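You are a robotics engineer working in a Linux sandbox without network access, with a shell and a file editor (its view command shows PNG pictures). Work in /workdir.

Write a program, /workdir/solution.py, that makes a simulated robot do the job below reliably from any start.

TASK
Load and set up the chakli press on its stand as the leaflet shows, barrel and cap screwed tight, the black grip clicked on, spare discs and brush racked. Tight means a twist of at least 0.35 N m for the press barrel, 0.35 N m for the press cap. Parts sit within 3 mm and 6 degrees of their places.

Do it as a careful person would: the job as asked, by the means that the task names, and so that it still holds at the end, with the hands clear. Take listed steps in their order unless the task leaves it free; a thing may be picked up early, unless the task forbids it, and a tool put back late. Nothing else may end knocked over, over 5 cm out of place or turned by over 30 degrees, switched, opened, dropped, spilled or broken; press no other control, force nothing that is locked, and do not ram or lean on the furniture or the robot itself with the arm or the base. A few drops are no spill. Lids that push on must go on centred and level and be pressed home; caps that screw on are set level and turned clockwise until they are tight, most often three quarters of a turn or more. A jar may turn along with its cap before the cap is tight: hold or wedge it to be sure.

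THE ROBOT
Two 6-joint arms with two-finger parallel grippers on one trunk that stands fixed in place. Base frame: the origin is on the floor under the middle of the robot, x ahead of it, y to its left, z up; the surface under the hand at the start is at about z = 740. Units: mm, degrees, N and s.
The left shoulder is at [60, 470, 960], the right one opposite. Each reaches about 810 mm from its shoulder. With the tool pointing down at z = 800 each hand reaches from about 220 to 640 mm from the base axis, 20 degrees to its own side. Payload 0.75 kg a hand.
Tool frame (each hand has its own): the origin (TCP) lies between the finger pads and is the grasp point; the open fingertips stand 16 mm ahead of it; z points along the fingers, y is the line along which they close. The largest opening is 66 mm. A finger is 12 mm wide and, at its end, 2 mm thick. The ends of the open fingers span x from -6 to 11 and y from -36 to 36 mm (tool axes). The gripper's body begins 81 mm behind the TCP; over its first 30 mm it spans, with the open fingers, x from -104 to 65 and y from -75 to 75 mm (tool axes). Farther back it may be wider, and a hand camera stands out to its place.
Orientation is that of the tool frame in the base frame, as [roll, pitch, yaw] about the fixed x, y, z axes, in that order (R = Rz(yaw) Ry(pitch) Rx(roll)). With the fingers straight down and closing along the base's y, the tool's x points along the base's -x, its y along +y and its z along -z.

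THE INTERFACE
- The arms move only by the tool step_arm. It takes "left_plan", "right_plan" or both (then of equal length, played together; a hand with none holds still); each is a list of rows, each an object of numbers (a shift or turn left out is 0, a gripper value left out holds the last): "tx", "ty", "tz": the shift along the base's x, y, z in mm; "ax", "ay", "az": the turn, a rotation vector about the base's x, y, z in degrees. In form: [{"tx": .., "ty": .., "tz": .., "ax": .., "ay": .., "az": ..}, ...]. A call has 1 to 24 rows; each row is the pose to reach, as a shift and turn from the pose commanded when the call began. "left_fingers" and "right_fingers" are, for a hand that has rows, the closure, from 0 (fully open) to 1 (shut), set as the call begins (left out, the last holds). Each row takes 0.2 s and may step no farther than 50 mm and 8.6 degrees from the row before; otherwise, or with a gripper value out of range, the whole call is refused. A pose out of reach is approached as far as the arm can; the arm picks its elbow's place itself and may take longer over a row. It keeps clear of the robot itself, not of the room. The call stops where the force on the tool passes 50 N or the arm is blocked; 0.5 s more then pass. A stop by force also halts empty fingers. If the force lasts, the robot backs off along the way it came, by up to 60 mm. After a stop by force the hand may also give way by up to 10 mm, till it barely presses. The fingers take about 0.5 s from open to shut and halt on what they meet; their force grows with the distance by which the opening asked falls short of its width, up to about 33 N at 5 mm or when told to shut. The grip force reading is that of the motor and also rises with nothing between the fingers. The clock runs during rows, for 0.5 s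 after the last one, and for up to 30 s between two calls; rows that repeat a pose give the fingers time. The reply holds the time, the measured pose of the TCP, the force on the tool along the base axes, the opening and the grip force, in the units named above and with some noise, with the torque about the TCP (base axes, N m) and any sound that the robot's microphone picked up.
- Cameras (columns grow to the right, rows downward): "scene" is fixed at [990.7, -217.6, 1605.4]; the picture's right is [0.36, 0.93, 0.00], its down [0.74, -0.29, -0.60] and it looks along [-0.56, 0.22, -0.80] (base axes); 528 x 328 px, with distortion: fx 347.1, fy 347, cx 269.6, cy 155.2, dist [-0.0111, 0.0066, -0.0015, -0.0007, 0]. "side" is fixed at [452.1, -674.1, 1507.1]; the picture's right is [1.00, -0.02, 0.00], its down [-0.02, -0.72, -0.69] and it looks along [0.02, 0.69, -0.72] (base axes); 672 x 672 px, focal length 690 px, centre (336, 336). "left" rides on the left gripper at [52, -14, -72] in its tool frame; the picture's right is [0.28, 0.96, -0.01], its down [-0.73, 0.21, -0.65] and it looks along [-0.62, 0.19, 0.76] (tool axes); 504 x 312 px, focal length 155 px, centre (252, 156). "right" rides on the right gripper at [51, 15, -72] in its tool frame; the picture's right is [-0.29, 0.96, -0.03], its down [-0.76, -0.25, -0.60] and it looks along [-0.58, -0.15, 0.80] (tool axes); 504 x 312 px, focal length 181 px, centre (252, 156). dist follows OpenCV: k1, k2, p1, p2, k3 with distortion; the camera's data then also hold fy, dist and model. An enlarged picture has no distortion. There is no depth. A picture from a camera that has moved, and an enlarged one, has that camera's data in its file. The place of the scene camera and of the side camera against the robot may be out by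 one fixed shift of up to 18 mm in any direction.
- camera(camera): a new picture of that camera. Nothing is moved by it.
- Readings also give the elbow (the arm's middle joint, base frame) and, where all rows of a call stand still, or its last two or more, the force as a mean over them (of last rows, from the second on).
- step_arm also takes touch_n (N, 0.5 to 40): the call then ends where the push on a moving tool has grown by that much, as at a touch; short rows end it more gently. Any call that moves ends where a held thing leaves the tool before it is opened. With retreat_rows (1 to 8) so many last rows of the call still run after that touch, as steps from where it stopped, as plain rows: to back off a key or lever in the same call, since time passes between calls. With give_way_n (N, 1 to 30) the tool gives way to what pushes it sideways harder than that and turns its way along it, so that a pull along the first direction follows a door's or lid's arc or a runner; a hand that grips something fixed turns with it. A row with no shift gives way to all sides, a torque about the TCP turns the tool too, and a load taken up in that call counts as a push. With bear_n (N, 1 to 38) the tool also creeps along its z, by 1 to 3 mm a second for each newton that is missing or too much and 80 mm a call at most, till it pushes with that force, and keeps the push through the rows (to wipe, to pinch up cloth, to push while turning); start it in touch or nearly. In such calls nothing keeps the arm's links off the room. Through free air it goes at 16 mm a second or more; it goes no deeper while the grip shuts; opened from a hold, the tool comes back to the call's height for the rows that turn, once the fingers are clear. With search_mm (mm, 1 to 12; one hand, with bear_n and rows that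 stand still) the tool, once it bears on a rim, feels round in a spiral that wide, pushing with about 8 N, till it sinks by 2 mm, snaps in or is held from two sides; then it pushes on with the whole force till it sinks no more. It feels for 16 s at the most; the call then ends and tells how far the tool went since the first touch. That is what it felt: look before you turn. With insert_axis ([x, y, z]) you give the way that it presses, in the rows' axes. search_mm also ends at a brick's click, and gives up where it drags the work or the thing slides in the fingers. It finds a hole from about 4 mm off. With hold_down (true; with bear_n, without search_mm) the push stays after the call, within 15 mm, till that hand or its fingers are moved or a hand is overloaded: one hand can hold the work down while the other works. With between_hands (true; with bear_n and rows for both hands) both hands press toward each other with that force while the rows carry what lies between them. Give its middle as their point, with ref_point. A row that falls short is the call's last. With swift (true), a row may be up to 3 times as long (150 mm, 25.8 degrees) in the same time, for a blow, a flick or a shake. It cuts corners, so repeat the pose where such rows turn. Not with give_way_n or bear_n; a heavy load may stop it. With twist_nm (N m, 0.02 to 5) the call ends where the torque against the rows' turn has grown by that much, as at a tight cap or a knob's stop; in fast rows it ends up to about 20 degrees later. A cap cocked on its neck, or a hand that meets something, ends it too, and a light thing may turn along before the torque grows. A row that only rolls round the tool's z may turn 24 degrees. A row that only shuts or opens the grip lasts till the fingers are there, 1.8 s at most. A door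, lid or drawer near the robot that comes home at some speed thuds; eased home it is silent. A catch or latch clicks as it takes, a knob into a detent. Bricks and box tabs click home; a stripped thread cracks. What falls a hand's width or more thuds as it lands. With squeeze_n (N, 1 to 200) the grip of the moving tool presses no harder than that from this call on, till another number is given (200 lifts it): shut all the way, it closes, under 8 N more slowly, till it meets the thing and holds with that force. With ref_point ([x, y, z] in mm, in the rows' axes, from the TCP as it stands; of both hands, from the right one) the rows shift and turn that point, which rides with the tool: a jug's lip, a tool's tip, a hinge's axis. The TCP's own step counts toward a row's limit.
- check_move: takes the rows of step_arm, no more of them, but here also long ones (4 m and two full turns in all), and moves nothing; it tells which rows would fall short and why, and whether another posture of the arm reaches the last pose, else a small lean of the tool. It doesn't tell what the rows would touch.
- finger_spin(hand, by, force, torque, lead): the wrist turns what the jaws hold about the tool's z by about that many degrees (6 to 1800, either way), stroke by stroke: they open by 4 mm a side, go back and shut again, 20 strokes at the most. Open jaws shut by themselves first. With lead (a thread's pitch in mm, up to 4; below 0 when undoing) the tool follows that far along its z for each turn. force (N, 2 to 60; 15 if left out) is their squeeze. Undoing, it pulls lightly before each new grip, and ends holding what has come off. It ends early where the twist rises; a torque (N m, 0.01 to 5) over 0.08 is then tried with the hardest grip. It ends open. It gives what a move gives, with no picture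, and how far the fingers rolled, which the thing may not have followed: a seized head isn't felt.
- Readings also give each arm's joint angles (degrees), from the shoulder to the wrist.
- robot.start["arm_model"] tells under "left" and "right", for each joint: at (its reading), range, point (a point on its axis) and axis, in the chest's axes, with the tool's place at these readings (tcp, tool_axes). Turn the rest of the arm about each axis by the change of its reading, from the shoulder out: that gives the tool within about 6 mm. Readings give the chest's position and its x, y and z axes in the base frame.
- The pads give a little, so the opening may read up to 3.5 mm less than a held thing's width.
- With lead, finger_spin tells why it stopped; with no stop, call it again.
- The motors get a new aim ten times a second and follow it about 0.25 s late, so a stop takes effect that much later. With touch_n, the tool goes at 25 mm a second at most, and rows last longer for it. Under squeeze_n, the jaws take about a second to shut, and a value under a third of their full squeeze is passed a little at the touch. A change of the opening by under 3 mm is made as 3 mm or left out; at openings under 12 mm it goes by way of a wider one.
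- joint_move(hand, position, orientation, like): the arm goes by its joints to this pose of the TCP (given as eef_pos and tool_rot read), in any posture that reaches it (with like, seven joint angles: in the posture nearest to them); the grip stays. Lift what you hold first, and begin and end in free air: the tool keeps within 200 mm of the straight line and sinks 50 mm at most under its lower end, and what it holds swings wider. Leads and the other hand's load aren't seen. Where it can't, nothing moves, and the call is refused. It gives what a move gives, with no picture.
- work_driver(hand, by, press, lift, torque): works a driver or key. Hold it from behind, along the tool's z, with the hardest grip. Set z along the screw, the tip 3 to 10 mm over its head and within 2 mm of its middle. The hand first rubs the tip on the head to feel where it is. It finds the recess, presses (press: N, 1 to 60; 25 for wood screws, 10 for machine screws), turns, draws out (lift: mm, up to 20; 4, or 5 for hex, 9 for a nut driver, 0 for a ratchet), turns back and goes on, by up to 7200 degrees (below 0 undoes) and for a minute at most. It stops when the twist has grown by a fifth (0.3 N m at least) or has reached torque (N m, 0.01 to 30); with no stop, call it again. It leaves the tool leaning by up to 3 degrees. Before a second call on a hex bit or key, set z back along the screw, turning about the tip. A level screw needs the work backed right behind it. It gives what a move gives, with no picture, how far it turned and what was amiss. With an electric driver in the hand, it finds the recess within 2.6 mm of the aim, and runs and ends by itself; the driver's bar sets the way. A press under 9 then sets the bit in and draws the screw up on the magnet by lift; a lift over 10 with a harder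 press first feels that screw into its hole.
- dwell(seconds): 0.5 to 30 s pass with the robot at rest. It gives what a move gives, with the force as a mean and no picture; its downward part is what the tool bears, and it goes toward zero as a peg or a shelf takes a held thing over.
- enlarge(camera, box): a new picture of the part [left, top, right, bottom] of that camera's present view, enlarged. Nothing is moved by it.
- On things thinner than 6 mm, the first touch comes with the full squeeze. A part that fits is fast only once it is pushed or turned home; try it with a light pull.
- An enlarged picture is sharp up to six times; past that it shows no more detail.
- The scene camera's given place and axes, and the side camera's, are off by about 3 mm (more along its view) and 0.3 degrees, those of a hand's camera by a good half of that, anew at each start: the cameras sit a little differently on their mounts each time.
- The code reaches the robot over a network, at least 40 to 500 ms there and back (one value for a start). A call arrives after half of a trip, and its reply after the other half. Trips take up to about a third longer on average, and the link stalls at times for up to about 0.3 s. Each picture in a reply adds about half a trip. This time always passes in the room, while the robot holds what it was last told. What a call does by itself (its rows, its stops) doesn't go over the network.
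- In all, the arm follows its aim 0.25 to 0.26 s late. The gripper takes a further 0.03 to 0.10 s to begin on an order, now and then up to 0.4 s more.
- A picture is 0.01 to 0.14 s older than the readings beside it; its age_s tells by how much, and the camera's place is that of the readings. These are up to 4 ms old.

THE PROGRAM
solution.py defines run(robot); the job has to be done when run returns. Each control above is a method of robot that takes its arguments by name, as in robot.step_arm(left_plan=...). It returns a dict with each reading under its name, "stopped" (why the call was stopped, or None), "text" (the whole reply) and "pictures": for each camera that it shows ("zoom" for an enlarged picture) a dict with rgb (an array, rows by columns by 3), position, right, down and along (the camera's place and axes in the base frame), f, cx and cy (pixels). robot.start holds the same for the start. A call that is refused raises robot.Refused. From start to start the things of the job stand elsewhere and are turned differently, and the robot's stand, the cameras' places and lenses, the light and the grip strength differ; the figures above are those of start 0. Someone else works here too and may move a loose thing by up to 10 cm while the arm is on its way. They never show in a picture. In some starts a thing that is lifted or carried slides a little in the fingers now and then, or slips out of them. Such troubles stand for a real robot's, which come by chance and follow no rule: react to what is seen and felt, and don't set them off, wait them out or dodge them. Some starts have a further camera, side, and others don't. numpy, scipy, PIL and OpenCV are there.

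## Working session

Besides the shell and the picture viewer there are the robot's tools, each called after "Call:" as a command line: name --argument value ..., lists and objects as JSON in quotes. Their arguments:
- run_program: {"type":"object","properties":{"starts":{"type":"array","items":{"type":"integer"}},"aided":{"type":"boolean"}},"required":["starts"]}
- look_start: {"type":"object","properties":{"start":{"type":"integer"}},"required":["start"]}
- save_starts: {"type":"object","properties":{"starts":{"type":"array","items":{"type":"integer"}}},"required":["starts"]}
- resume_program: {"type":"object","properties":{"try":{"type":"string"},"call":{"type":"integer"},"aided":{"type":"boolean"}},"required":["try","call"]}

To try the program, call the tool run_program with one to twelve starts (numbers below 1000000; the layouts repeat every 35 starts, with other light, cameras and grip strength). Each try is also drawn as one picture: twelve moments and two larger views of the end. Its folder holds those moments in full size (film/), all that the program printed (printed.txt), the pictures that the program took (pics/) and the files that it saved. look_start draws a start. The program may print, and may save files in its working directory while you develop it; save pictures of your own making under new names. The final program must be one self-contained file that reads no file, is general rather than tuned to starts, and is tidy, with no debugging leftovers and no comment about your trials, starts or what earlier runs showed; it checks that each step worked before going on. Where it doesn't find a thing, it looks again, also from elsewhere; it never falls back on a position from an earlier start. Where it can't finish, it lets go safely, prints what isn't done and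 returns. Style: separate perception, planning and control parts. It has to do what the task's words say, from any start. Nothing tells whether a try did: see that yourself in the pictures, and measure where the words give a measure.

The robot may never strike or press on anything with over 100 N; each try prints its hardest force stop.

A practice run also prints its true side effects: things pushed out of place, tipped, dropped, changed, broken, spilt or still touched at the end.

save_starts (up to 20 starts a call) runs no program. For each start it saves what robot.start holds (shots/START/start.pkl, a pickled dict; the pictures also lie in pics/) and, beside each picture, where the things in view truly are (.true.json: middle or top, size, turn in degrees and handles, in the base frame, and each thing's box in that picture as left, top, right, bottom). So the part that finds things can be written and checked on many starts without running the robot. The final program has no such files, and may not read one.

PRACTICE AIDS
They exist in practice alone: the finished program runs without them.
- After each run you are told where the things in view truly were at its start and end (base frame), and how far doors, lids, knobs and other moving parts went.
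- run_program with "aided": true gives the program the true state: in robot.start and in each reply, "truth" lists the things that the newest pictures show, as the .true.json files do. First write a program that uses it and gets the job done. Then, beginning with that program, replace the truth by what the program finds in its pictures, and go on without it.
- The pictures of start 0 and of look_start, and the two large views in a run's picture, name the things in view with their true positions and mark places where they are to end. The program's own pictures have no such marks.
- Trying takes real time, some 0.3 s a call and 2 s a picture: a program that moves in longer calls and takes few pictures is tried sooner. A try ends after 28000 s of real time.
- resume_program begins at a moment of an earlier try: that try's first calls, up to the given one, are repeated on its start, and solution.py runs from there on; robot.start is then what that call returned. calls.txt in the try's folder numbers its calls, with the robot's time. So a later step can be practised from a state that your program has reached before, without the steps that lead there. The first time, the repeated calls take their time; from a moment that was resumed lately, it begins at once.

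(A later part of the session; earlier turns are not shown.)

```bash
cd /workdir && cat src/i_looking.py src/z_job.py
```

```text
# ============================================================================ control: moving and looking

class Scout:
    """Moves the hands through free air and keeps the scene up to date with their cameras."""

    def __init__(self, robot):
        self.arms = [Arm(robot, name) for name in ("left", "right")]
        self.scene = self.planner = self.active = None

    def travel(self, arm, goal, speed=200):
        """Bring a tool to a pose, with the other arm out of the way."""
        if self.active not in (None, arm):
            self.park()
        self.active = arm
        path = self.planner.route(arm, goal) if self.planner else np.linspace(arm.q, arm.chain.solve(goal), 20)
        arm.follow(path, speed)
        if not arm.command_known or length((arm.pose - goal)[:3, 3]) > 9:
            say("resync", arm.command_known, difference(arm.pose, goal))  # DEV
            arm.jump(path[-1])

    def park(self):
        if self.active:
            arm = self.active
            self.travel(arm, parking(arm))
            arm.jump(arm.chain.solve(parking(arm)))
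            self.active = None

    def view_from(self, arm, pose, points=None, margin=0):
        self.travel(arm, pose)
        return arm.look(points, margin)

    def get_bearings(self):
        """Calibrate both arms on the stand, then find everything else."""
        for arm in self.arms:
            arm.jump(arm.chain.solve(parking(arm)))
        for _ in range(3):
            calibration = Calibration(self.arms)
            if all(self.calibrate(arm, calibration) for arm in self.arms):
                break
        else:
            raise Stuck("the stand was not found")
        note("cal", calibration.stand, calibration.scale, {a.name: (a.offsets, a.mount) for a in self.arms})  # DEV
        views = self.survey()
        self.scene = Scene(calibration.stand, calibration.scale)
        self.scene.chart(views)
        self.planner = Planner(self.scene, self.arms)
        note("survey", None)  # DEV
        if not self.recognise(views):
            self.find_missing()
        self.scene.note_holders()
        note("scene", self.scene.boards, self.scene.edge, [p.pose for p in self.scene.parts])  # DEV

    def calibrate(self, arm, calibration):
        def add_view(point, distance, yaw, lean, margin):
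            pose = viewpoint(arm, point, distance, yaw, lean)
            return pose is not None and calibration.add_stand(arm, self.view_from(arm, pose, point, margin))

        self.travel(arm, shift([480, arm.side * 400, 930]) @ DOWN)
        views = []
        for gap in (20, WIDEST):
            arm.set_gap(gap)
            views.append(arm.look(arm.pose[:3, 3], gap / 2 + 14))
        calibration.add_fingers(arm, views)
        for y, yaw in ((0, 40), (120, 0), (-120, 70)):
            if calibration.stand is None:
                add_view(np.array([460, y, TABLE_ROUGHLY]), 380, yaw * arm.side, 0, 190)
        if calibration.stand is None:
            return False
        stations = [(400, 0, 40), (260, 0, 0), (240, 80, 0), (240, 155, 0), (230, 0, 30), (240, -80, 0), (240, -155, 0)]
        return sum(add_view(calibration.stand[:3, 3], *station, 115) for station in stations) >= 5

    def survey(self, yaw=0):
        """Pictures of the whole table from above."""
        views = []
        for arm in sorted(self.arms, key=lambda arm: arm is not self.active):
            for y, rows in ((140, (280, 400, 520, 640)), (420, (640, 520, 400, 280))):
                for x in rows:
                    spot = np.array([x, y * arm.side, TABLE_ROUGHLY + 20])
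                    pose = viewpoint(arm, spot, 360, yaw - heading(spot - arm.chain.shoulder))
                    if pose is not None:
                        views.append(self.view_from(arm, pose, spot, 135))
        return views

    def handier(self, point, bonus=0):
        """The arm that is nearer to a point, with a bonus (mm) for the one that is at work."""
        if self.active and self.active.load:
            return self.active
        return min(self.arms, key=lambda arm: length(point - arm.chain.shoulder) - bonus * (arm is self.active))

    def inspect(self, *parts):
        """See the stand, and parts on it from two sides. Tells whether they all show about where they should."""
        scene, centre = self.scene, parts[0].centre
        arm = self.handier(centre, 60)
        views = []
        for pose in self.planner.vantages(arm, centre):
            self.travel(arm, pose)
            if not views and not self.check_stand(arm):
                raise Mishap("the stand has moved")
            views.append([arm.look(np.vstack(part.solids()), 8) for part in parts])
        for part, own in zip(parts, zip(*views)):
            found = scene.refine(part, own)
            if not found.good:
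                return False
            part.pose = found.pose
        return bool(views)

    def views_of(self, point, distance, stations, margin):
        """Pictures of a point from several (yaw, lean)."""
        arm = self.handier(point, 120)
        poses = [viewpoint(arm, point, distance, *station) for station in stations]
        return [self.view_from(arm, pose, point, margin) for pose in poses if pose is not None]

    def recognise(self, views, **area):
        """Find missing parts in pictures, with a closer look at doubtful finds. Tells whether none is missing now."""
        scene = self.scene
        scene.mirages = []
        for _ in range(4):
            known_mirages = len(scene.mirages)
            for part in sorted(scene.recognise(views, **area), key=lambda part: part.centre[1]):
                close = self.views_of(part.centre, 220, [(0, 0), (70, 25)], 60)
                found = scene.refine(part, close, 8) if close else Match(part.pose)
                if found.good and self.scene.plausible(part, found.pose):
                    part.pose = part.settled(found.pose)
                else:
                    scene.mirages.append((part.kind, part.centre))
                    part.pose = None
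            if len(scene.mirages) == known_mirages:
                break
        return all(part.pose is not None for part in scene.parts)

    def find_missing(self, near=None):
        """Search for the parts whose place is not known: round a point first, then all over the table."""
        if near is not None:
            x, y = near[:2]
            views = [view for step in ((-70, 0), (0, 70), (70, 0), (0, -70)) for view in
                     self.views_of(np.array([x + step[0], y + step[1], self.scene.table + 20]), 330, [(0, 0)], 130)]
            if self.recognise(views, area=(x - 160, x + 160, y - 160, y + 160)):
                return
        for yaw in (40, -40):
            if self.recognise(self.survey(yaw)):
                return
        raise Stuck("not found: " + ", ".join(part.name for part in self.scene.parts if part.pose is None))

    def refind(self, part, near=None):
        near = part.centre if near is None else near
        part.pose, part.mounted = None, False
        self.find_missing(near)

    def see_stand(self, view, reach=0, hidden_by=()):
        """Bring the stand's pose up to date from a picture. Tells whether it showed there."""
        scene = self.scene
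        blockers = [(part.shape, part.pose) for part in {*scene.neighbours(scene.stand), *hidden_by}]
        spread = max(2, reach)
        pose, fit = fit_in_view(view, scene.stand.shape, scene.stand.pose, [spread, spread, 1.5, 0, 0, spread / 2],
                                reach, blockers)
        show("stand", [Contour(view, scene.stand.shape, inverse(view.pose) @ pose, [(s, inverse(view.pose) @ p, .8) for s, p in blockers])], f"{fit.score:.2f}")  # DEV
        say("  see stand", fit.score, fit.counts, fit.unknowns[[0, 1, 2, 5]])  # DEV
        if fit.score < 0.5 or fit.counts[0] < 50:
            return False
        scene.move_stand(pose)
        return True

    def check_stand(self, arm):
        """See the stand from where a hand is, else from farther off. Tells whether it is about where it was."""
        stand, before, here = self.scene.stand, self.scene.stand.pose, arm.pose
        if not self.see_stand(arm.look(np.vstack(stand.solids())), 8, [arm.load] if arm.load else []):
            self.refind_stand()
            self.travel(arm, here)
        return stand.offset(stand.pose, before)[0] < 10

    def refind_stand(self):
        scene = self.scene
        for station in ((0, 0), (70, 10), (-70, 10)):
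            for view in self.views_of(scene.stand.pose[:3, 3], 380, [station], 190):
                if self.see_stand(view, 25):
                    return
                pose, fit = spot_stand(view)
                if fit.score > 0.6:
                    scene.move_stand(shift([*pose[:2, 3], scene.stand.pose[2, 3]]) @ turn(Z * heading(pose[:, 0])))
                    if self.see_stand(view, 25):
                        return
        raise Stuck("the stand was not found")


# ============================================================================ the job

@dataclass
class Step:
    """One picture of the leaflet. A place is given as a part that is already there and a point in its frame."""
    part: Part
    rims: list          # the places where the part meets a rim on its way down
    seat: tuple
    drop: float = 0.0   # how far above its seat it is let go, where the fingers cannot follow it down
    slack: float = 2.0  # how far short of its seat it may rest before it is screwed or pressed home
    attitude: np.ndarray = field(default_factory=lambda: np.eye(4))
    done: bool = False


def leaflet_steps(scene):
    stand, middle = scene.stand, POCKET * [1, 1, 0]
    ring, star, barrel, dough, plunger, wing, cap, grip, brush = scene.parts[len(SLOTS):]
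    scene.parts[:len(SLOTS)] = sorted(scene.parts[:len(SLOTS)], key=lambda disc: disc.centre[0])
    on_edge = turn(Y * 90) @ shift(-scene.parts[0].middle)
    return [*(Step(disc, [(stand, slot + Z * 22.5)], (stand, slot + Z * 9), attitude=on_edge)
              for disc, slot in zip(scene.parts, SLOTS)),
            Step(ring, [(stand, middle)], (stand, POCKET)),
            Step(star, [], (ring, Z * 5.6), drop=14.5),
            Step(barrel, [(ring, Z * 17.8)], (ring, Z * 8), slack=6.5),
            Step(dough, [(barrel, Z * 85)], (barrel, Z * 0), drop=47, slack=5),
            Step(plunger, [(barrel, Z * 88)], (barrel, Z * 58.2), slack=3),
            Step(wing, [(barrel, Z * 87.3)], (barrel, Z * 70.2), attitude=turn(Z * 1.5)),
            Step(cap, [(plunger, Z * 71), (barrel, Z * 88)], (barrel, Z * 76.5), slack=7),
            Step(grip, [(plunger, Z * 88)], (plunger, Z * 74), slack=3.5),
            Step(brush, [(stand, SOCKET + Z * 18)], (stand, SOCKET), slack=4)]


class Job(Hands):
    """Works through the leaflet, checks each step and tries it again after a mishap."""

    steps = ()

    def work(self):
        self.persist(self.get_bearings)
        self.steps = leaflet_steps(self.scene)
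        self.persist(self.arrange_stand)
        fastenings = {BARREL: self.screw_barrel, DOUGH: self.retighten_barrel, CAP: self.screw_cap, GRIP: self.click_grip}
        for step in self.steps:
            if step.part.kind is DISC and SKIP_DISCS:  # DEV
                continue  # DEV
            for arm in self.arms:
                arm.snapped = False
            self.persist(self.mount, step)
            if step.part.kind in fastenings:
                self.persist(fastenings[step.part.kind], step)
            step.done = True

    def persist(self, action, *arguments):
        for _ in range(6):
            try:
                self.recover()
                return action(*arguments)
            except Mishap as mishap:
                say("MISHAP", mishap)  # DEV
                reason = str(mishap)
        raise Stuck(reason)

    def step_of(self, kind):
        return next(step for step in self.steps if step.part.kind is kind)

    def recover(self):
        """If a hand had a part when something went wrong: put it down, or find out where it fell."""
        arm = self.active
        if arm is None or arm.load is None:
            return
        part = arm.load
        if holding(arm) or part.mounted or part is self.scene.stand:
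            self.lay_down(arm)
            return
        self.let_go(arm)
        last_seen = part.centre
        step = next(step for step in self.steps if step.part is part)
        seat = self.place_of(step, step.seat)
        if length((carry(seat, part.middle) - last_seen)[:2]) < 15:
            part.pose = seat
            if self.inspect(part):
                part.mounted = self.sits(step, step.slack)
                return
        self.refind(part, last_seen)

    def place_of(self, step, place, above=0.0):
        base, point = place
        scene = self.scene
        spot = carry(base.pose, point * scene.scale) + Z * above * scene.scale
        return shift(spot) @ turn(Z * heading(scene.stand.pose[:, 0])) @ step.attitude

    def sits(self, step, slack=0.0):
        """Whether a part was last seen at its place, or no more than `slack` above it."""
        part, seat = step.part, self.place_of(step, step.seat)
        off = carry(part.pose - seat, part.middle)
        say("SITS", part.name, carry(inverse(self.scene.stand.pose), part.pose[:3, 3]) / part.scale, off, part.offset(part.pose, seat)[1])  # DEV
        return (length(off[:2]) < (5 if part.kind.soft else 3) and -3 < off[2] < max(2.5, slack + 1)
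                and part.offset(part.pose, seat)[1] < 6)

    def arrange_stand(self):
        """Slide the stand to where both hands reach it well, after clearing its way."""
        for _ in range(6):
            move, blockers = self.planner.stand_shift()
            say("stand shift", move, [b.name for b in blockers], self.planner.stand_cost(self.scene.stand.pose), self.planner.stand_cost(shift(move) @ self.scene.stand.pose))  # DEV
            if not move.any():
                return
            if not blockers:
                self.drag_stand(move)
                continue
            clearing = self.planner.clearing(blockers[0], move)
            if not np.isfinite(clearing.cost):
                return
            if self.take(blockers[0], clearing):
                self.put_aside(clearing.arm, clearing.stopover)

    def fetch(self, step):
        part = step.part
        for _ in range(6):
            move = self.planner.move(part, self.place_of(step, step.seat, step.drop))
            say("STEP", part.name, move.cost, move.arm.name, move.hold.spot, move.hold.toward, move.stopover is not None and move.stopover[:3, 3], move.arm.chain.solve(part.pose @ move.grasp).round())  # DEV
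            if not np.isfinite(move.cost):
                raise Stuck(f"the {part.name} cannot be reached")
            if self.take(part, move):
                if move.stopover is None:
                    return move.arm
                self.put_aside(move.arm, move.stopover)
        raise Mishap(f"the {part.name} could not be taken")

    def see_base(self, arm, step):
        """From above its place, with the part in hand: see exactly where the parts are that it has to meet."""
        scene = self.scene
        for base in dict([*step.rims, step.seat]):
            if base.kind in (RING, BARREL):
                found = scene.refine(base, [arm.look(np.vstack(base.solids()), 6)], sigmas=(1, 1, 0, 0, 0, 2))
                if found.good and found.shown > 100:
                    base.pose = found.pose

    def put_in(self, arm, step):
        seat = self.place_of(step, step.seat, step.drop)
        top = self.place_of(step, step.rims[0]) if step.rims else seat
        alike = self.bring(arm, seat, (top - seat)[2, 3])
        if not self.check_stand(arm):
            return False
        self.see_base(arm, step)
        if not all(self.pass_rim(arm, self.place_of(step, rim) @ alike) for rim in step.rims):
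            return False
        tool = self.place_of(step, step.seat, step.drop) @ alike @ arm.grasp
        if not step.drop:
            return self.set_down(arm, tool, step.slack)
        self.settle(arm, tool, 0.7, 10)
        return (arm.pose - tool)[2, 3] < step.slack

    def mount(self, step):
        part = step.part
        if not part.mounted:
            arm = self.fetch(step)
            if not any(self.put_in(arm, step) for _ in range(4)):
                raise Mishap(f"the {part.name} did not go in")
            self.let_go(arm, step.drop > 0)
            part.pose, part.mounted = shift(-Z * step.drop * part.scale) @ part.pose, True
        if not self.inspect(part):
            self.refind(part)
        if not self.sits(step, step.slack):
            part.mounted = False
            raise Mishap(f"the {part.name} does not sit in its place")
        if part.kind in (RING, BARREL):
            part.pose = part.settled(part.pose)
        if part.kind is WING:
            self.inspect(self.scene.part(PLUNGER))

    def screw_barrel(self, step):
        self.screw(step.part, BARREL_HOME)
        if not (self.inspect(step.part) and self.sits(step)):
            raise Mishap("the barrel is tight short of its seat")
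        step.part.pose = step.part.settled(step.part.pose)

    def retighten_barrel(self, _):
        """The dough's weight settles the star disc, which eases the barrel on it."""
        self.screw(self.scene.part(BARREL), BARREL_AGAIN)

    def screw_cap(self, step):
        wing = self.scene.part(WING)
        self.screw(step.part, CAP_HOME)
        if not (self.inspect(step.part, wing) and self.sits(step)):
            raise Mishap("the cap is tight short of its seat")
        wing.pose = wing.settled(wing.pose, 10)
        if not self.sits(self.step_of(WING)):
            raise Stuck("the wing grip has turned along with the cap")
        self.inspect(self.scene.part(PLUNGER))

    def click_grip(self, step):
        grip, cap = step.part, self.scene.part(CAP)
        if not any(arm.snapped for arm in self.arms):
            self.click_on(grip, carry(cap.pose, Z * CAP_HEIGHT * cap.scale) + Z * 3)
        if not (self.inspect(grip) and self.sits(step) and any(arm.snapped for arm in self.arms)):
            raise Mishap("the black grip did not click on")

    def finish(self):
        """Leave nothing in the fingers, and the hands clear of the work."""
        try:
            self.persist(self.park)
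        except Stuck:
            self.active.load = None
            self.active.set_gap(WIDEST)
            self.persist(self.park)


def run(robot):
    job = Job(robot)
    for action in (job.work, job.finish):
        try:
            action()
        except Stuck as trouble:
            undone = [step.part.name for step in job.steps if not step.done] if job.steps else ["the whole job"]
            print(f"Stopped, because {trouble}. Not done: {', '.join(undone or ['parking the hands'])}.")
```

```bash
cd /workdir && cat src/j_skills.py; cat devhead.py devtail.py build.py ed.py
```

```text
# ============================================================================ control: handling

HOVER = 16.0    # how high over its first rim a part is held to be looked at
PECKS = np.r_[np.zeros((2, 3)), polygon(0.8, 0, 4)[[0, 2, 1, 3]]]
STROKE = (155, -132)    # the wrist's roll as a stroke of screwing begins and ends
LEAST_TWIST = 0.42      # the twist that the task asks for, with the wrist's own friction


def holding(arm):
    """Whether the fingers stand as far apart as the part that they took is wide."""
    width = arm.hold.width * arm.load.scale
    return max(0.55, width - (12 if arm.load.kind.soft else 4.5)) < arm.gap < width + 3


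class Hands(Scout):
    """The skills: take, carry, put in, let go, screw, click on."""

    def take(self, part, move):
        """Close the fingers on a part. Tells whether it did, or found the part elsewhere and needs a new plan."""
        arm, scene = move.arm, self.scene
        gap = opening(move.hold, part.scale)
        planned = part.pose
        if abs(arm.gap - gap) > 3:
            arm.set_gap(gap, squeeze_n=200)
        self.travel(arm, backed_off(arm, part.pose @ move.grasp, 80))
        views = []
        for distance in (35, None):
            views.append(arm.look(np.vstack(part.solids()), 12))
            if not self.see(part, views):
                self.refind_stand() if part is scene.stand else self.refind(part)
                return False
            if (np.array(part.offset(part.pose, planned)) > 8).any():
                return False
            if distance:
                arm.line_to(backed_off(arm, part.pose @ move.grasp, distance), 80)
        tool = part.pose @ move.grasp
        self.close_in(arm, tool, move.hold.depth + 9, abs(gap - move.hold.width * part.scale) / 2)
        slide = inverse(tool) @ arm.pose
        arm.set_gap(move.hold.inside * (move.hold.width * part.scale + 3), rows=4, squeeze_n=4 if part.kind.soft else 200)
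        say("  closed", part.name, "gap", arm.gap, "of", move.hold.width * part.scale, difference(slide, np.eye(4)))  # DEV
        arm.load, arm.hold = part, move.hold
        arm.grasp = move.grasp @ motion(difference(slide, np.eye(4)) * [1, 0, 1, 0, 1, 0])
        if not holding(arm):
            raise Mishap(f"the fingers did not close on the {part.name}")
        return True

    def see(self, part, views):
        if part is self.scene.stand:
            return self.see_stand(views[-1], 8)
        found = self.scene.refine(part, views[-1:], 8)
        if found.good and len(views) > 1 and part.offset(found.pose, part.pose)[0] < 3:
            found = self.scene.refine(part, views)
        if found.good:
            part.pose = part.settled(found.pose)
        return found.good

    def close_in(self, arm, tool, above, play):
        """Bring the open fingers down round a part."""
        for _ in range(3):
            self.settle(arm, shift(Z * above) @ tool, min(2.5, 0.5 * play))
            arm.line_to(tool, 20)
            if length((arm.pose - tool)[:3, 3]) > 1.5:
                arm.line_to(tool, 10)
            if length((arm.pose - tool)[:3, 3]) < 3:
                return
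        raise Mishap("the fingers did not get round the part")

    @staticmethod
    def settle(arm, tool, tolerance, tries=4):
        """Come down to a pose in free air, again if the joints stick too far beside it."""
        for attempt in range(tries):
            if attempt:
                arm.line_to(shift(Z * 5) @ tool, 30, rest=0)
            arm.line_to(tool, 15 if attempt else 40)
            say("   settle", difference(arm.pose, tool))  # DEV
            if length((arm.pose - tool)[:2, 3]) < tolerance:
                break

    def check_load(self, arm):
        """See how the part sits in the fingers. Returns by how many mm it has slid."""
        part, tool = arm.load, arm.pose
        if not holding(arm):
            raise Mishap(f"the {part.name} has slipped out")
        before = part.pose = tool @ inverse(arm.grasp)
        squash = min(1, (arm.gap + 1) / (arm.hold.width * part.scale)) if part.kind.soft else 1
        found = match_held(part, arm.look(np.vstack(part.solids()), 10), tool, squash)
        say("  held", part.name, found.score, int(found.shown), arm.gap, carry(found.pose - part.pose, part.middle) @ arm.pose[:3, :3], difference(found.pose, part.pose)[3:] @ arm.pose[:3, :3])  # DEV
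        if not found.good:
            raise Mishap(f"the {part.name} is not in the fingers as it was taken")
        part.pose, arm.grasp = found.pose, inverse(found.pose) @ tool
        return np.linalg.norm(carry(part.pose - before, part.shape.corners), axis=1).max()

    def bring(self, arm, goal, height):
        """Carry the held part over a pose. Returns the turn, of those that leave it the same, that it has there."""
        for _ in range(3):
            alike = self.planner.best_alike(arm, goal)
            if alike is None:
                raise Mishap(f"the {arm.load.name} cannot be set down as it is held")
            self.travel(arm, arm.chain.within_reach(shift(Z * (height + HOVER)) @ goal @ alike @ arm.grasp, 20), 120)
            if self.check_load(arm) < 5:
                break
        return alike

    def pass_rim(self, arm, place, depth=6):
        """Lower the held part past a rim that it meets at this place. Tells whether it went in."""
        for attempt, aside in enumerate(PECKS):
            tool = place @ arm.grasp
            aim = shift(aside) @ tool
            self.settle(arm, shift(Z * 4) @ aim, 1.2, 2)
            if attempt % 2 and self.check_load(arm) > 2:
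                break
            for deep in (depth / 2, depth):
                arm.line_to(shift(-Z * deep) @ aim, 12, learn=False)
                say("   rim", attempt, difference(arm.pose, tool)[:3] @ self.scene.stand.pose[:3, :3], difference(arm.pose, tool)[3:])  # DEV
                if (arm.pose - tool)[2, 3] < -depth / 2:
                    return True
        return False

    def set_down(self, arm, tool, slack):
        """Lower the held part till it rests. Tells whether that is within `slack` mm of this pose of the tool."""
        arm.line_to(shift(-Z * 1.5) @ tool, 30, push=2)
        say("   down", difference(arm.pose, tool)[:3] @ self.scene.stand.pose[:3, :3], difference(arm.pose, tool)[3:])  # DEV
        return (arm.pose - tool)[2, 3] < slack

    def let_go(self, arm, hanging=False):
        """Open the fingers, little by little if the part hangs free, and draw the hand back to where it sees it."""
        part, tool = arm.load, arm.pose
        part.pose, arm.load = tool @ inverse(arm.grasp), None
        if hanging:
            for play in (-2.5, 1)[not part.kind.soft:]:
                arm.set_gap(arm.hold.width * part.scale + play, rows=3)
        else:
            arm.exert(tool)
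        arm.set_gap(opening(arm.hold, part.scale), rows=3)
        arm.line_to(arm.chain.within_reach(shift(Z * 25) @ tool, 20), 40)
        self.travel(arm, backed_off(arm, tool, 85), 100)

    def put_aside(self, arm, place):
        alike = self.bring(arm, place, 14 * (arm.load.kind is DISC))
        self.set_down(arm, place @ alike @ arm.grasp, 4)
        self.let_go(arm)

    def lay_down(self, arm):
        """Put what a hand holds on a free place, going by feel."""
        arm.load.pose = arm.pose @ inverse(arm.grasp)
        place = None if arm.load.mounted or arm.load is self.scene.stand else self.planner.resting_place(arm)
        if place is not None:
            tool = place @ self.planner.best_alike(arm, place) @ arm.grasp
            self.travel(arm, arm.chain.within_reach(shift(Z * 25) @ tool, 20), 120)
            self.set_down(arm, tool, 4)
        self.let_go(arm)

    def take_to_turn(self, part, hold, roll):
        """Take a part that sits on its thread from straight above, with the wrist at this roll. Returns the arm."""
        arm = self.handier(part.centre)
        grasps = part.symmetries @ hold.tool(part.scale) @ shift(X * 2)
        part.pose = part.settled(part.pose)
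        grasp = grasps[np.abs(arm.chain.solve(part.pose @ grasps)[:, 5] - roll).argmin()]
        if not self.take(part, Move(0, arm, hold, grasp)):
            raise Mishap(f"the {part.name} is not where it was")
        return arm

    def end_stroke(self, arm):
        part, seated = arm.load, arm.load.pose
        self.let_go(arm)
        part.pose = seated
        self.check_stand(arm)

    def screw(self, part, tightening):
        """Turn a part down its thread, stroke by stroke, until it has borne the twist long enough."""
        beats = tightening.beats
        for _ in range(12):
            arm = self.take_to_turn(part, tightening.hold, STROKE[0])
            begun = arm.q[5]  # DEV
            if self.spin(arm, arm.q[5] - STROKE[1]):
                beats = self.tighten(arm, tightening, beats)
            say("  stroke", part.name, begun - arm.q[5], beats)  # DEV
            self.end_stroke(arm)
            if beats <= 0:
                return
        raise Stuck(f"the {part.name} does not get tight")

    @staticmethod
    def spin(arm, angle):
        """Turn the held part clockwise down its thread. Tells whether the twist has risen."""
        start = arm.pose
        axis = (start @ inverse(arm.grasp))[:3, 3]
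        arm.exert(start, 3)
        path = [shift(-Z * LEAD * a / 360) @ turn(-Z * a, axis) @ start for a in np.linspace(0, angle, 60)[1:]]
        reply = arm.follow(arm.chain.solve(np.array(path)), 34, push=3, twist_nm=0.2)
        return bool(reply["stopped"]) or arm.torque[2] > 0.2

    @staticmethod
    def tighten(arm, tightening, beats):
        """Keep up the twist on the held part for some beats, or till it turns on or slips far. Returns those left.

        A beat in which the pads slip counts the less, the weaker the twist was.
        """
        start, begun = arm.pose, arm.q[5]
        axis = (start @ inverse(arm.grasp))[:3, 3]
        asked = wanted = tightening.twist
        for _ in range(3 * tightening.beats + 10):
            tool = shift(Z * (arm.pose - start)[2, 3]) @ turn(Z * (arm.q[5] - begun), axis) @ start
            arm.exert(tool, tightening.push, asked)
            beats -= np.interp(arm.torque[2], [LEAST_TWIST, 0.82 * wanted], [0, 1])
            asked = min(asked + np.clip(0.5 * (wanted - arm.torque[2]), -0.3, 0.07), 1.3 * wanted)
            say("   twist", begun - arm.q[5], arm.torque[2], arm.force[2], (arm.pose - start)[2, 3])  # DEV
            if beats <= 0 or begun - arm.q[5] > 32:
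                break
        return beats

    def click_on(self, grip, rod):
        """Press the grip home while the other hand pinches the rod, which spares the dough."""
        cost, holder, pinch, presser, press = self.planner.brace(rod, carry(grip.pose, Z * GRIP_HEIGHT * grip.scale))
        say("brace", cost, holder.name, holder.chain.solve(pinch).round(), pinch[:3, 2], presser.chain.solve(press).round())  # DEV
        if not np.isfinite(cost):
            raise Stuck("the press cannot be reached with both hands")
        holder.set_gap(WIDEST, squeeze_n=200)
        presser.set_gap(0, squeeze_n=200)
        self.travel(holder, pinch @ shift(-Z * 60))
        try:
            self.pinch(holder, pinch, ROD_WIDTH * grip.scale)
            pinched, self.active = holder.pose, None
            self.travel(presser, presser.chain.within_reach(shift(Z * 25) @ press, 20), 120)
            self.press(presser, press)
            holder.line_to(shift(Z) @ pinched, 15, push=-2)
            say("  lifted", difference(holder.pose, pinched))  # DEV
        finally:
            if self.active is presser:
                self.park()
            self.active = holder
            holder.set_gap(WIDEST, rows=3)
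            holder.line_to(pinch @ shift(-Z * 60), 60)

    @staticmethod
    def pinch(arm, tool, width):
        """Reach level for an upright rod and close on it, a little higher or lower if the fingers meet something."""
        for higher in (0, 2, -2, 4):
            for _ in range(4):
                arm.line_to(shift(Z * (higher + 4)) @ tool @ shift(-Z * 6), 50, rest=0)
                arm.line_to(shift(Z * higher) @ tool, 15)
                say("   pinch", difference(arm.pose, tool)[:3] @ tool[:3, :3])  # DEV
                if length((arm.pose - tool)[:3, 3] - Z * higher) < 1.5:
                    break
            arm.set_gap(0, rows=4)
            say("   pinched", arm.gap, difference(arm.pose, tool)[:3] @ tool[:3, :3])  # DEV
            if abs(arm.gap + 1 - width) < 3:
                return
            arm.set_gap(WIDEST, rows=3)
        raise Mishap("the fingers did not close on the plunger's rod")

    def press(self, arm, tool):
        """Push down with the shut fingers, harder and harder until there is a snap."""
        self.settle(arm, shift(Z * 5) @ tool, 1.5)
        arm.line_to(tool, 15, push=2)
        for push in range(4, 47, 3):
            if arm.snapped or arm.force[2] > 37 or (tool - arm.pose)[2, 3] > 11:
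                break
            arm.exert(shift(Z * (arm.pose - tool)[2, 3]) @ tool, push)
            say("   press", push, arm.force[2], difference(arm.pose, tool)[:3])  # DEV
        arm.exert(arm.pose)
        arm.line_to(arm.chain.within_reach(shift(Z * 25) @ tool, 20), 40)

    def drag_stand(self, move):
        stand = self.scene.stand
        goal = shift(move) @ stand.pose
        for _ in range(3):
            relief = Relief(self.scene, stand)
            plan = self.planner.best_move(stand, *(self.planner.hold_costs(stand, pose, relief)
                                                   for pose in (stand.pose, goal)))
            say("drag", move, plan.cost)  # DEV
            if np.isfinite(plan.cost) and self.take(stand, plan):
                break
        else:
            raise Mishap("the stand could not be taken")
        arm = plan.arm
        tool = aim = shift((goal - stand.pose)[:3, 3]) @ arm.pose
        for _ in range(5):
            arm.line_to(aim, 50, learn=False)
            say("  dragged", difference(arm.pose, tool), arm.gap)  # DEV
            short = (tool - arm.pose)[:3, 3] * [1, 1, 0]
            if length(short) < 5:
                break
            aim = shift(short * min(0.8, 20 / length(short))) @ aim
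        before = stand.pose
        self.let_go(arm)
        after, stand.pose = stand.pose, before
        self.scene.move_stand(shift([*after[:2, 3], before[2, 3]]) @ turn(Z * heading(after[:, 0])))
        self.refind_stand()
        say("  stand now", difference(stand.pose, goal))  # DEV
import os
os.environ['OPENBLAS_NUM_THREADS']='1'; os.environ['OMP_NUM_THREADS']='1'
SKIP_DISCS=False

# ---- development wrapper
import pickle as _pk, time as _tm, traceback as _tb
np.set_printoptions(precision=2,suppress=True,linewidth=200)
class _Rec:
    def __init__(s,robot):
        s._r=robot; s.start=robot.start; s.Refused=robot.Refused; s.f=open('log.pkl','wb'); s.n=0; s.clock=0; s.truth={}; s.last=robot.start
        s.t=open('log.txt','w'); s.put('start',{},robot.start)
    def put(s,n,k,r):
        r=dict(r)
        if r.get('pictures'): r['pictures']={c:{**p,'rgb':cv2.imencode('.png',np.ascontiguousarray(p['rgb']),[16,1])[1].tobytes()} for c,p in r['pictures'].items()}
        _pk.dump((n,k,r),s.f); s.f.flush()
    def __getattr__(s,n):
        def f(**k):
            s.n+=1
            try: r=getattr(s._r,n)(**k)
            except s.Refused as e:
                s.put(n,k,{'refused':str(e)}); say('REFUSED',n,str(e)[:200]); raise
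            s.put(n,k,r); s.clock=r.get('clock',s.clock); s.last=r
            if r.get('stopped'): say('STOPPED',n,r['stopped'])
            for l in r.get('text','').split('\n'):
                if any(w in l.lower() for w in ('sound','heard','thud','click','crack')): say('SOUND',l[:200])
            return r
        return f
def note(kind,*a): _pk.dump(('note',kind,a),REC.f)
def say(*a): print(f'[{REC.n} {REC.clock:.0f}s cpu{_tm.process_time():.0f}]',*[round(float(x),2) if isinstance(x,(float,np.floating)) else x for x in a],file=REC.t,flush=True)
def show(tag,contours,text=''):
    v=contours[0].view; im=v.rgb.copy()
    for c in contours:
        for u,s in zip(c.pixels,c.support()): cv2.circle(im,tuple((u*16).astype(int)),12,(0,255,0) if s>.4 else (255,0,255),-1,cv2.LINE_AA,4)
    cv2.putText(im,f'{REC.n} {tag} {text}',(3,14),0,.45,(0,255,255),1); os.makedirs('ov',exist_ok=True)
    cv2.imwrite(f'ov/{REC.n:04d}_{tag.replace(" ","_")}.jpg',im[...,::-1],[1,85])
_run=run
def run(robot):
    global REC
    cv2.setNumThreads(1)
    REC=_Rec(robot)
    try: _run(REC)
    except Exception:
        say(_tb.format_exc()); print('CRASH',_tb.format_exc()[-300:])
    import resource
    say('END mem',resource.getrusage(0).ru_maxrss//1024)
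"""build.py [exp/eN.py | final]"""
import sys,glob,re
a=sys.argv[1] if len(sys.argv)>1 else ''
src=''.join(open(f).read() for f in sorted(glob.glob('/workdir/src/[a-z]_*.py')))
if a=='final': out=''.join(l for l in src.splitlines(True) if not l.rstrip().endswith('# DEV'))
else: out=open('/workdir/devhead.py').read()+src+('\n'+open(a).read() if a else '')+open('/workdir/devtail.py').read()
compile(out,'solution.py','exec'); open('/workdir/solution.py','w').write(out); print(len(out.splitlines()),'lines')
def sub(f,a,b,n=1):
    s=open('/workdir/src/'+f).read(); assert a in s,(f,a); open('/workdir/src/'+f,'w').write(s.replace(a,b,n))
def between(f,a,b,new):
    s=open('/workdir/src/'+f).read(); i=s.index(a); j=s.index(b,i+1) if b else len(s); open('/workdir/src/'+f,'w').write(s[:i]+new+s[j:])
```

```bash
cd /workdir && ls runs | grep 027; cat lg; cat rs; cat ovs; grep -v "settle\|twist\|press " runs/027_start32/log.txt | cut -c1-190 | sed -n '18,200p' | head -120
```

```text
027_start1
027_start10
027_start13
027_start15
027_start17
027_start2
027_start22
027_start23
027_start25
027_start32
027_start8
027_start9
#!/bin/bash
# lg RUN [from-call [to-call]] : compact log
awk -v a=${2:-0} -v b=${3:-99999} '{n=substr($1,2)+0; if($1~/^\[/)keep=(n>=a&&n<=b); if(keep)print}' /workdir/runs/$1/log.txt | sed -E 's/^\[([0-9]+) [0-9]+s cpu[0-9]+\]/\1/; s/\[ +/[/g; s/ +\]/]/g; s/([0-9]\.[0-9])[0-9]([] ])/\1\2/2g' | tr -s ' '
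#!/bin/bash
# rs RUNPREFIX : pecks per step, mishaps
for d in /workdir/runs/$1*; do r=$(basename $d); echo -n "${r#*start}: "; /workdir/lg $r | awk '$2=="STEP"{if(n!="")printf "%s%d%s ",n,c,m; n=($3=="spare")?"d":substr($3,1,3); c=0; m=""; l=-9} $2=="rim"{if($1!=l+1)c++; l=$1} $2=="MISHAP"{m=m"!"} END{printf "%s%d%s\n",n,c,m}'; done
#!/usr/bin/env python
# ovs RUN n n n ... [RUN n n] : sheet of overlays (or raw pics) for call numbers
import sys,glob,cv2,numpy as np
ims=[]
for a in sys.argv[1:]:
    if 'start' in a: run=a; continue
    f=glob.glob(f'/workdir/runs/{run}/film/{a[1:]}_*') if a[0]=='f' else (a[0]!='r' and glob.glob(f'/workdir/runs/{run}/ov/{int(a):04d}_*')) or glob.glob(f'/workdir/runs/{run}/pics/{int(a.lstrip("r")):03d}_*.png')
    im=cv2.imread(f[0]); k=min(504/im.shape[1],312/im.shape[0]); im=cv2.resize(im,None,fx=k,fy=k,interpolation=cv2.INTER_AREA); o=np.zeros((312,504,3),np.uint8); o[:im.shape[0],:im.shape[1]]=im; ims.append(o)
c=min(3,len(ims)) if len(ims)!=4 else 2; ims+=[ims[0]*0]*(-len(ims)%c)
cv2.imwrite('/workdir/v/a.jpg',np.vstack([np.hstack(ims[i:i+c]) for i in range(0,len(ims),c)]))
[81 141s cpu7] table edge 0.59 223.55 -3.0
[81 141s cpu22] found ring [539.33 157.5  758.65] [0. 0. 1.] 0.72 12.05
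[81 141s cpu22] found wing grip [335.06 269.55 757.64] [-0.01  0.06  1.  ] 0.66 11.35
[81 141s cpu22] found star disc [ 301.81 -221.42  759.52] [ 0. -0.  1.] 0.89 10.93
[81 141s cpu22] found barrel [516.39 341.04 774.64] [-0.99 -0.13  0.07] 0.69 10.4
[81 141s cpu22] found plunger [432.6  381.13 792.44] [0. 0. 1.] 0.7 8.48
[81 141s cpu22] found black grip [ 414.92 -215.12  760.01] [-0.08  0.04  1.  ] 0.78 8.44
[81 141s cpu22] found brush [ 478.79 -213.97  796.74] [ 0. -0.  1.] 0.72 7.94
[81 141s cpu22] found cap [415.29 197.55 762.48] [0. 0. 1.] 0.62 7.48
[81 141s cpu22] found dough [418.13 316.97 779.31] [0. 0. 1.] 0.68 7.45
[81 141s cpu22] found spare disc [ 373.6  -325.41  771.21] [ 1.   -0.05  0.  ] 0.69 5.7
[81 141s cpu22] found spare disc [ 319.46 -314.98  773.36] [-0.98  0.19 -0.  ] 0.65 5.38
[81 141s cpu22] found spare disc [ 437.42 -328.75  772.68] [-1.    0.04 -0.  ] 0.65 5.18
[81 141s cpu22] found spare disc [ 500.67 -331.96  772.93] [ 1.   -0.05  0.  ] 0.72 4.41
[81 141s cpu22] found spare disc [ 405.56 -327.41  773.22] [ 1.   -0.05  0.  ] 0.62 4.38
[81 141s cpu22] found spare disc [ 469.87 -330.99  773.54] [ 1.   -0.06  0.07] 0.57 3.47
[87 168s cpu22]   see spare disc 0.67 426 [-0.35 -0.73 -0.21] [-0.   -0.09  0.13]
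[91 176s cpu22]   see spare disc 0.66 422 [-1.36 -0.01 -0.56] [0.2  3.86 0.51]
[95 184s cpu22]   see spare disc 0.71 422 [-0.64 -0.52 -0.34] [-0.01 -0.18 -0.42]
[99 191s cpu22]   see spare disc 0.66 422 [-0.72 -0.65 -0.54] [-0.02 -0.35 -0.01]
[103 199s cpu23]   see spare disc 0.71 424 [-0.4  -1.03  1.13] [-0.01 -0.14  0.13]
[107 207s cpu23]   see spare disc 0.76 398 [-0.08 -0.88 -0.79] [-0.04 -0.23 -0.25]
[111 215s cpu23]   see black grip 0.85 535 [-2.33  0.62  2.45] [2.38 3.57 0.17]
[115 223s cpu23]   see brush 0.65 495 [ 0.21 -0.58 -2.16] [ 0.16 -0.21  0.03]
[121 237s cpu23]   see cap 0.73 1145 [-0.46  0.81  0.31] [-0.13 -0.99 -0.04]
[125 244s cpu23]   see dough 0.72 675 [ 0.01  0.52 -0.61] [ 0.23 -0.37 -0.02]
[129 252s cpu23]   see plunger 0.68 935 [-0.54  1.14  0.16] [ 0.3   0.03 -0.01]
[129 252s cpu24] stand shift [-90. -30.  -0.] [] 38.88 0.58
[129 252s cpu24] drag [-90. -30.  -0.] 0.46
[132 258s cpu24]   see stand 0.87 [368] [ 0.12 -0.17  0.03  0.08]
[134 261s cpu24]   see stand 0.86 [317] [-0.42  0.01  0.03 -0.06]
[137 272s cpu24]   closed stand gap 57.8 of 59.24 [ 0.1  -0.45 -0.7   0.03 -0.27  0.03]
[138 275s cpu24]   dragged [15.91  5.34  4.01 -0.04 -0.71  0.74] 62.4
[139 277s cpu24]   dragged [-14.66  -6.76   3.34  -0.45  -0.23  -0.23] 61.9
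[140 279s cpu24]   dragged [-7.41 -3.37  2.71 -0.25 -0.08 -0.7 ] 61.9
[141 281s cpu24]   dragged [-6.93 -3.54  2.97 -0.26 -0.   -0.94] 61.9
[142 283s cpu24]   dragged [-6.65 -3.53  3.13 -0.34  0.18 -1.11] 61.7
[148 292s cpu24]   see stand 0.11 [484] [ 6.59 -3.81  1.99  2.25]
[148 292s cpu25]   see stand 0.87 [470] [ 7.98 -4.8   0.   -0.01]
[148 292s cpu25]   stand now [67.4  29.17  0.05  0.    0.    0.94]
[148 292s cpu26] stand shift [-70. -30.  -0.] [] 25.79 0.53
[148 292s cpu26] drag [-70. -30.  -0.] 0.41
[150 296s cpu26]   see stand 0.86 [370] [-0.18  0.31  0.45  0.01]
[152 299s cpu26]   see stand 0.85 [322] [ 0.17  0.31 -0.51 -0.01]
[155 305s cpu26]   closed stand gap 58.3 of 59.24 [-0.78  0.04 -0.5   0.   -0.32  0.06]
[156 308s cpu26]   dragged [24.14 11.14  5.43 -0.22 -0.7   2.62] 61.4
[157 311s cpu26]   dragged [-1.9  -3.98  5.65 -0.72 -0.52  1.93] 61.7
[163 320s cpu26]   see stand 0.86 [460] [21.23 14.12  0.11 -2.42]
[163 320s cpu26]   stand now [19.32 10.94  0.05  0.    0.   -0.36]
[163 320s cpu26] stand shift [0. 0. 0.] [] 2.63 2.63
[163 320s cpu26] STEP spare disc 4.41 right [13.   0.   1.2] [-1.    0.   -0.09] False [-39.  16. 127.  16.  42.  29.]
[168 332s cpu26]   see spare disc 0.76 192 [-0.16  0.16  0.91] [-0.   -0.01  0.14]
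[170 335s cpu26]   see spare disc 0.86 162 [-0.13 -0.22 -0.33] [-0.   -0.02 -0.05]
[170 335s cpu26]   see spare disc 0.82 354 [-0.08 -0.11 -0.09] [-0.   -0.03 -0.02]
[173 341s cpu27]   closed spare disc gap 1.4 of 2.54 [ 0.18 -0.4  -0.54 -0.19  0.15  0.14]
[175 346s cpu27]   held spare disc 0.42 108 1.4 [1.39 0.17 0.98] [1.81 0.12 0.2 ]
[175 346s cpu27] MISHAP the spare disc is not in the fingers as it was taken
[178 359s cpu27]    down [-0.26  1.57  2.59] [ 0.16 -0.6   0.17]
[182 366s cpu27] STEP spare disc 6.54 right [13.   0.   1.2] [-1.    0.    0.09] False [-23.   7. 142.  -3.  35.  70.]
[185 373s cpu27]   see spare disc 0.09 186 [-10.94  -3.56  -4.38] [-0.01  0.14  1.72]
[193 384s cpu29] found spare disc [ 286.6  -376.2   750.35] [-0.  0.  1.] 0.92 13.28
[193 384s cpu30] STEP spare disc inf left [13.   0.   1.2] [-1.  0.  0.] False [ 62.  91.  11.  83. 117. 166.]
[195 390s cpu30] END mem 204
```

```bash
cd /workdir && ./ovs 027_start32 170 175 185 r189; ./lg 027_start13 | grep -v "settle\|twist\|press " | tail -32 | cut -c1-200
```

```text
210 see spare disc 0.86 362 [0.1 -0.2 -1.3] [0.0 0.2 -0.0]
213 closed spare disc gap 1.3 of 2.32 [-0.1 0.0 -0.9 -0.0 -0.2 0.0]
216 held spare disc 0.86 90 1.1 [1.2 0.3 -6.2] [-5.2 24.2 0.7]
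216 MISHAP the spare disc cannot be set down as it is held
218 down [2.67 -1.2 5.4] [-0.4 -0.5 -0.2]
222 STEP spare disc 6.9 left [13. 0. 1.2] [-1. 0. 0.09] False [41. 34. 95. -4. 47. -46.]
225 see spare disc 0.83 188 [-0.1 -1.4 -4.6] [0.0 0.6 -0.1]
227 see spare disc 0.85 168 [0.0 -0.3 -1.1] [0. 0.2 -0.0]
227 see spare disc 0.86 358 [0.1 -0.3 -1.3] [0.0 0.2 -0.0]
230 closed spare disc gap 1.1 of 2.32 [-0.6 0.1 -0.3 0.0 -0.3 -0.0]
233 held spare disc 0.86 92 1.1 [0.6 0.5 -4.7] [-5.1 24.2 0.7]
233 MISHAP the spare disc cannot be set down as it is held
235 down [0.8 -0.21 4.2] [-0.2 -0.2 -0.1]
239 STEP spare disc 6.9 left [13. 0. 1.2] [-1. 0. 0.09] False [41. 34. 95. -4. 48. -46.]
242 see spare disc 0.83 192 [0.6 -3.6 -3.9] [0.0 0.3 -0.0]
244 see spare disc 0.86 170 [-0.0 -0.3 -0.6] [0. 0.2 -0.0]
244 see spare disc 0.86 362 [0.0 -0.2 -0.8] [0. 0.2 -0.]
247 closed spare disc gap 1.3 of 2.32 [0.6 -0.2 -0.5 0.0 0.1 -0.0]
250 held spare disc 0.84 88 1.1 [1.3 0.1 -8.4] [-5.1 36.4 0.9]
250 MISHAP the spare disc cannot be set down as it is held
252 down [3.15 -1.6 7.0] [-0.7 -0.6 -0.0]
256 STEP spare disc 6.9 left [13. 0. 1.2] [-1. 0. 0.09] False [41. 33. 95. -4. 47. -46.]
259 see spare disc 0.84 192 [-0.0 3.0 -7.4] [0.0 0.8 -0.3]
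259 STEP spare disc 6.9 left [13. 0. 1.2] [-1. 0. 0.09] False [41. 34. 95. -4. 47. -47.]
261 see spare disc 0.86 188 [0.2 0.2 -0.2] [0. 0.2 -0.0]
263 see spare disc 0.84 166 [-0.1 -0.2 -0.2] [0. 0.2 0.0]
263 see spare disc 0.87 354 [-0.0 -0.1 -0.1] [0. 0.2 0.0]
266 closed spare disc gap 1.1 of 2.32 [0.1 -0.2 0.0 0.0 0.0 -0.2]
269 held spare disc 0.85 88 1.1 [1.1 0.3 -6.6] [-5.0 36.3 1.0]
269 MISHAP the spare disc cannot be set down as it is held
271 down [1.73 -0.0 5.6] [-0.4 -0.3 -0.3]
277 END mem 208Traceback (most recent call last):
  File "/workdir/./ovs", line 8, in <module>
    im=cv2.imread(f[0]); k=min(504/im.shape[1],312/im.shape[0]); im=cv2.resize(im,None,fx=k,fy=k,interpolation=cv2.INTER_AREA); o=np.zeros((312,504,3),np.uint8); o[:im.shape[0],:im.shape[1]]=im; ims.append(o)
                  ~^^^
IndexError: list index out of range
```

View /workdir/v/a.jpg

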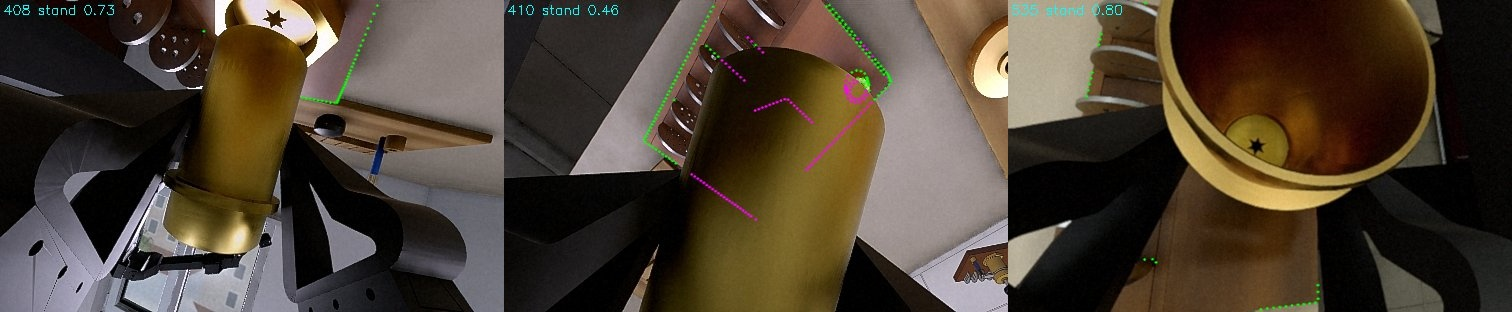

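```bash
cd /workdir && ./ovs 027_start32 170 175 185 027_start13 210 216 250; ./lg 027_start13 195 211| grep -v "settle\|twist\|press " | cut -c1-200
```

```text
196 closed spare disc gap 1.1 of 2.32 [-0.0 1.3 -0.3 -0.0 0. -0.1]
199 held spare disc 0.85 88 1.1 [1.0 0.3 -6.5] [-5.2 24.2 0.6]
199 MISHAP the spare disc cannot be set down as it is held
201 down [1.97 -1.9 6.1] [-0.7 -0.4 -0.2]
205 STEP spare disc 6.9 left [13. 0. 1.2] [-1. 0. 0.09] False [41. 33. 95. -4. 47. -46.]
208 see spare disc 0.82 192 [0.1 -1.8 -5.4] [0.0 0.5 -0.1]
210 see spare disc 0.84 170 [0.0 -0.1 -1.1] [0. 0.2 -0.0]
210 see spare disc 0.86 362 [0.1 -0.2 -1.3] [0.0 0.2 -0.0]
```

View /workdir/v/a.jpg

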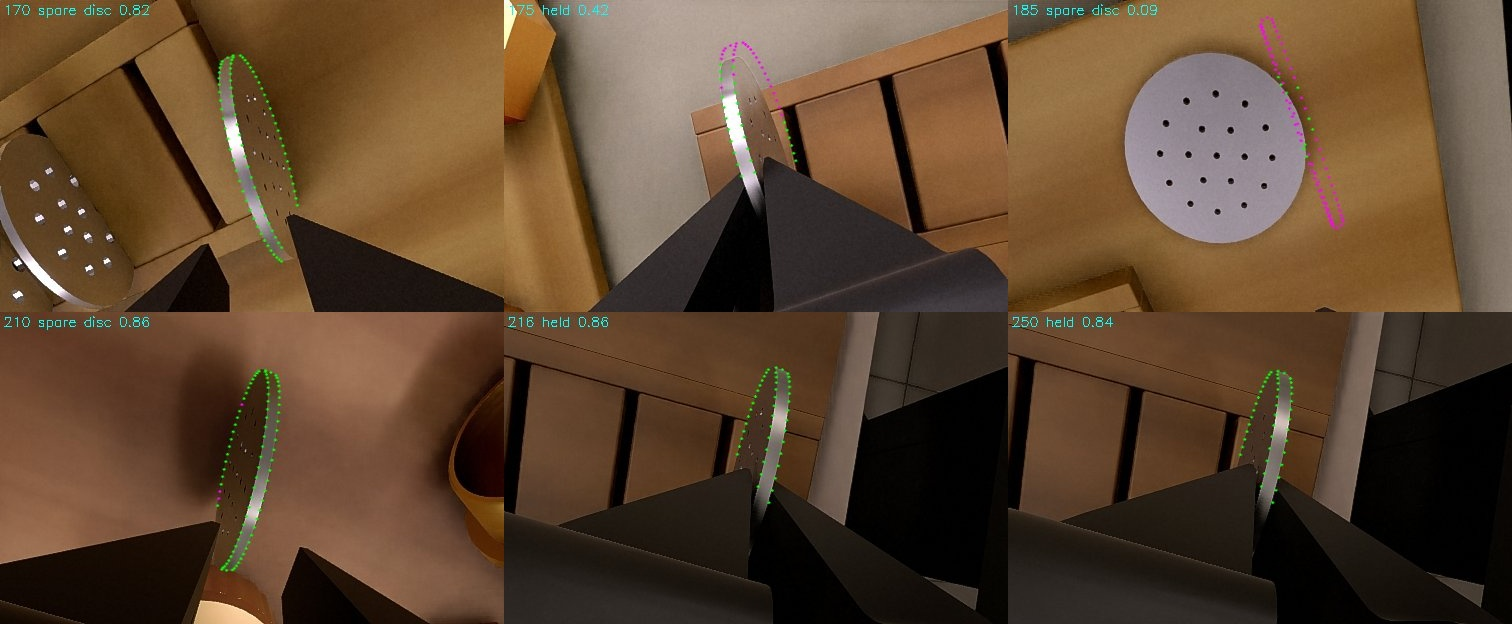

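```bash
cd /workdir && ./lg 027_start13 | grep "stand shift\|stand now\|STEP" | head -5| cut -c1-200; echo; ./lg 027_start15 | grep "stand shift\|stand now\|STEP\|MISH" | cut -c1-200; echo;  ./lg 027_start23 | grep "stand shift\|stand now\|STEP\|MISH" | cut -c1-200; python mp.py 027_start13 027_start15 027_start23 027_start8
```

```text
136 stand shift [-100. 60. -0.] [] 11.67 0.28
153 stand now [3.04 0.1 0.6 0. 0. -1.6]
153 stand shift [0. 0. 0.] [] 0.3 0.3
153 STEP spare disc 10.2 right [13. 0. 1.2] [-1. 0. 0.] [318.91 17.9 767.6] [-21. 16. 135. 27. 42. 42.]
169 STEP spare disc 6.89 left [13. 0. 1.2] [-1. 0. 0.0] False [62. 43. 75. -6. 60. -35.]

111 stand shift [-140. 30. -0.] [] 79.19 10.55
127 stand now [117.66 -36.5 -0.2 0. 0. -4.0]
127 stand shift [-110. 40. -0.] [] 53.86 10.7
142 stand now [4.72 -0.2 0.1 0. 0. -1.9]
142 stand shift [0. 0. 0.] [] 11.16 11.16
142 STEP spare disc 0.13 right [13. 0. 1.2] [-1. 0. 0.] False [-10. 24. 114. -0. 42. 87.]
166 STEP spare disc 1.36 right [13. 0. 1.2] [-1. 0. 0.] False [-11. 30. 101. -0. 48. 87.]
188 STEP spare disc 1.62 right [13. 0. 1.2] [-1. 0. 0.] False [-5. 36. 93. -13. 53. -79.]
211 STEP spare disc 1.54 right [13. 0. 1.2] [-1. 0. 0.] False [-11. 40. 83. 0. 57. 88.]
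234 STEP spare disc 1.29 right [13. 0. 1.2] [-1. 0. 0.] False [-11. 45. 72. -0. 62. 87.]
259 STEP spare disc 2.58 right [13. 0. 1.2] [-1. 0. 0.] False [-12. 58. 48. -0. 74. 91.]
285 STEP ring inf left [0. 0. 14.] [0. -0.64 -0.7] False [19. 60. 57. 46. 60. -97.]

175 stand shift [-120. 0. -0.] [] 74.31 3.96
186 MISHAP the right arm was stopped: stopped in row 12 (right hand): the force on the tool passed its limit at 50 N (the readings are from after the stop); the commanded pose is now the measured one
191 stand shift [0. 0. 0.] [] 6.79 6.79
191 STEP spare disc inf left [13. 0. 1.2] [-1. 0. 0.] False [53. 90. 11. 81. 127. 166.]
```

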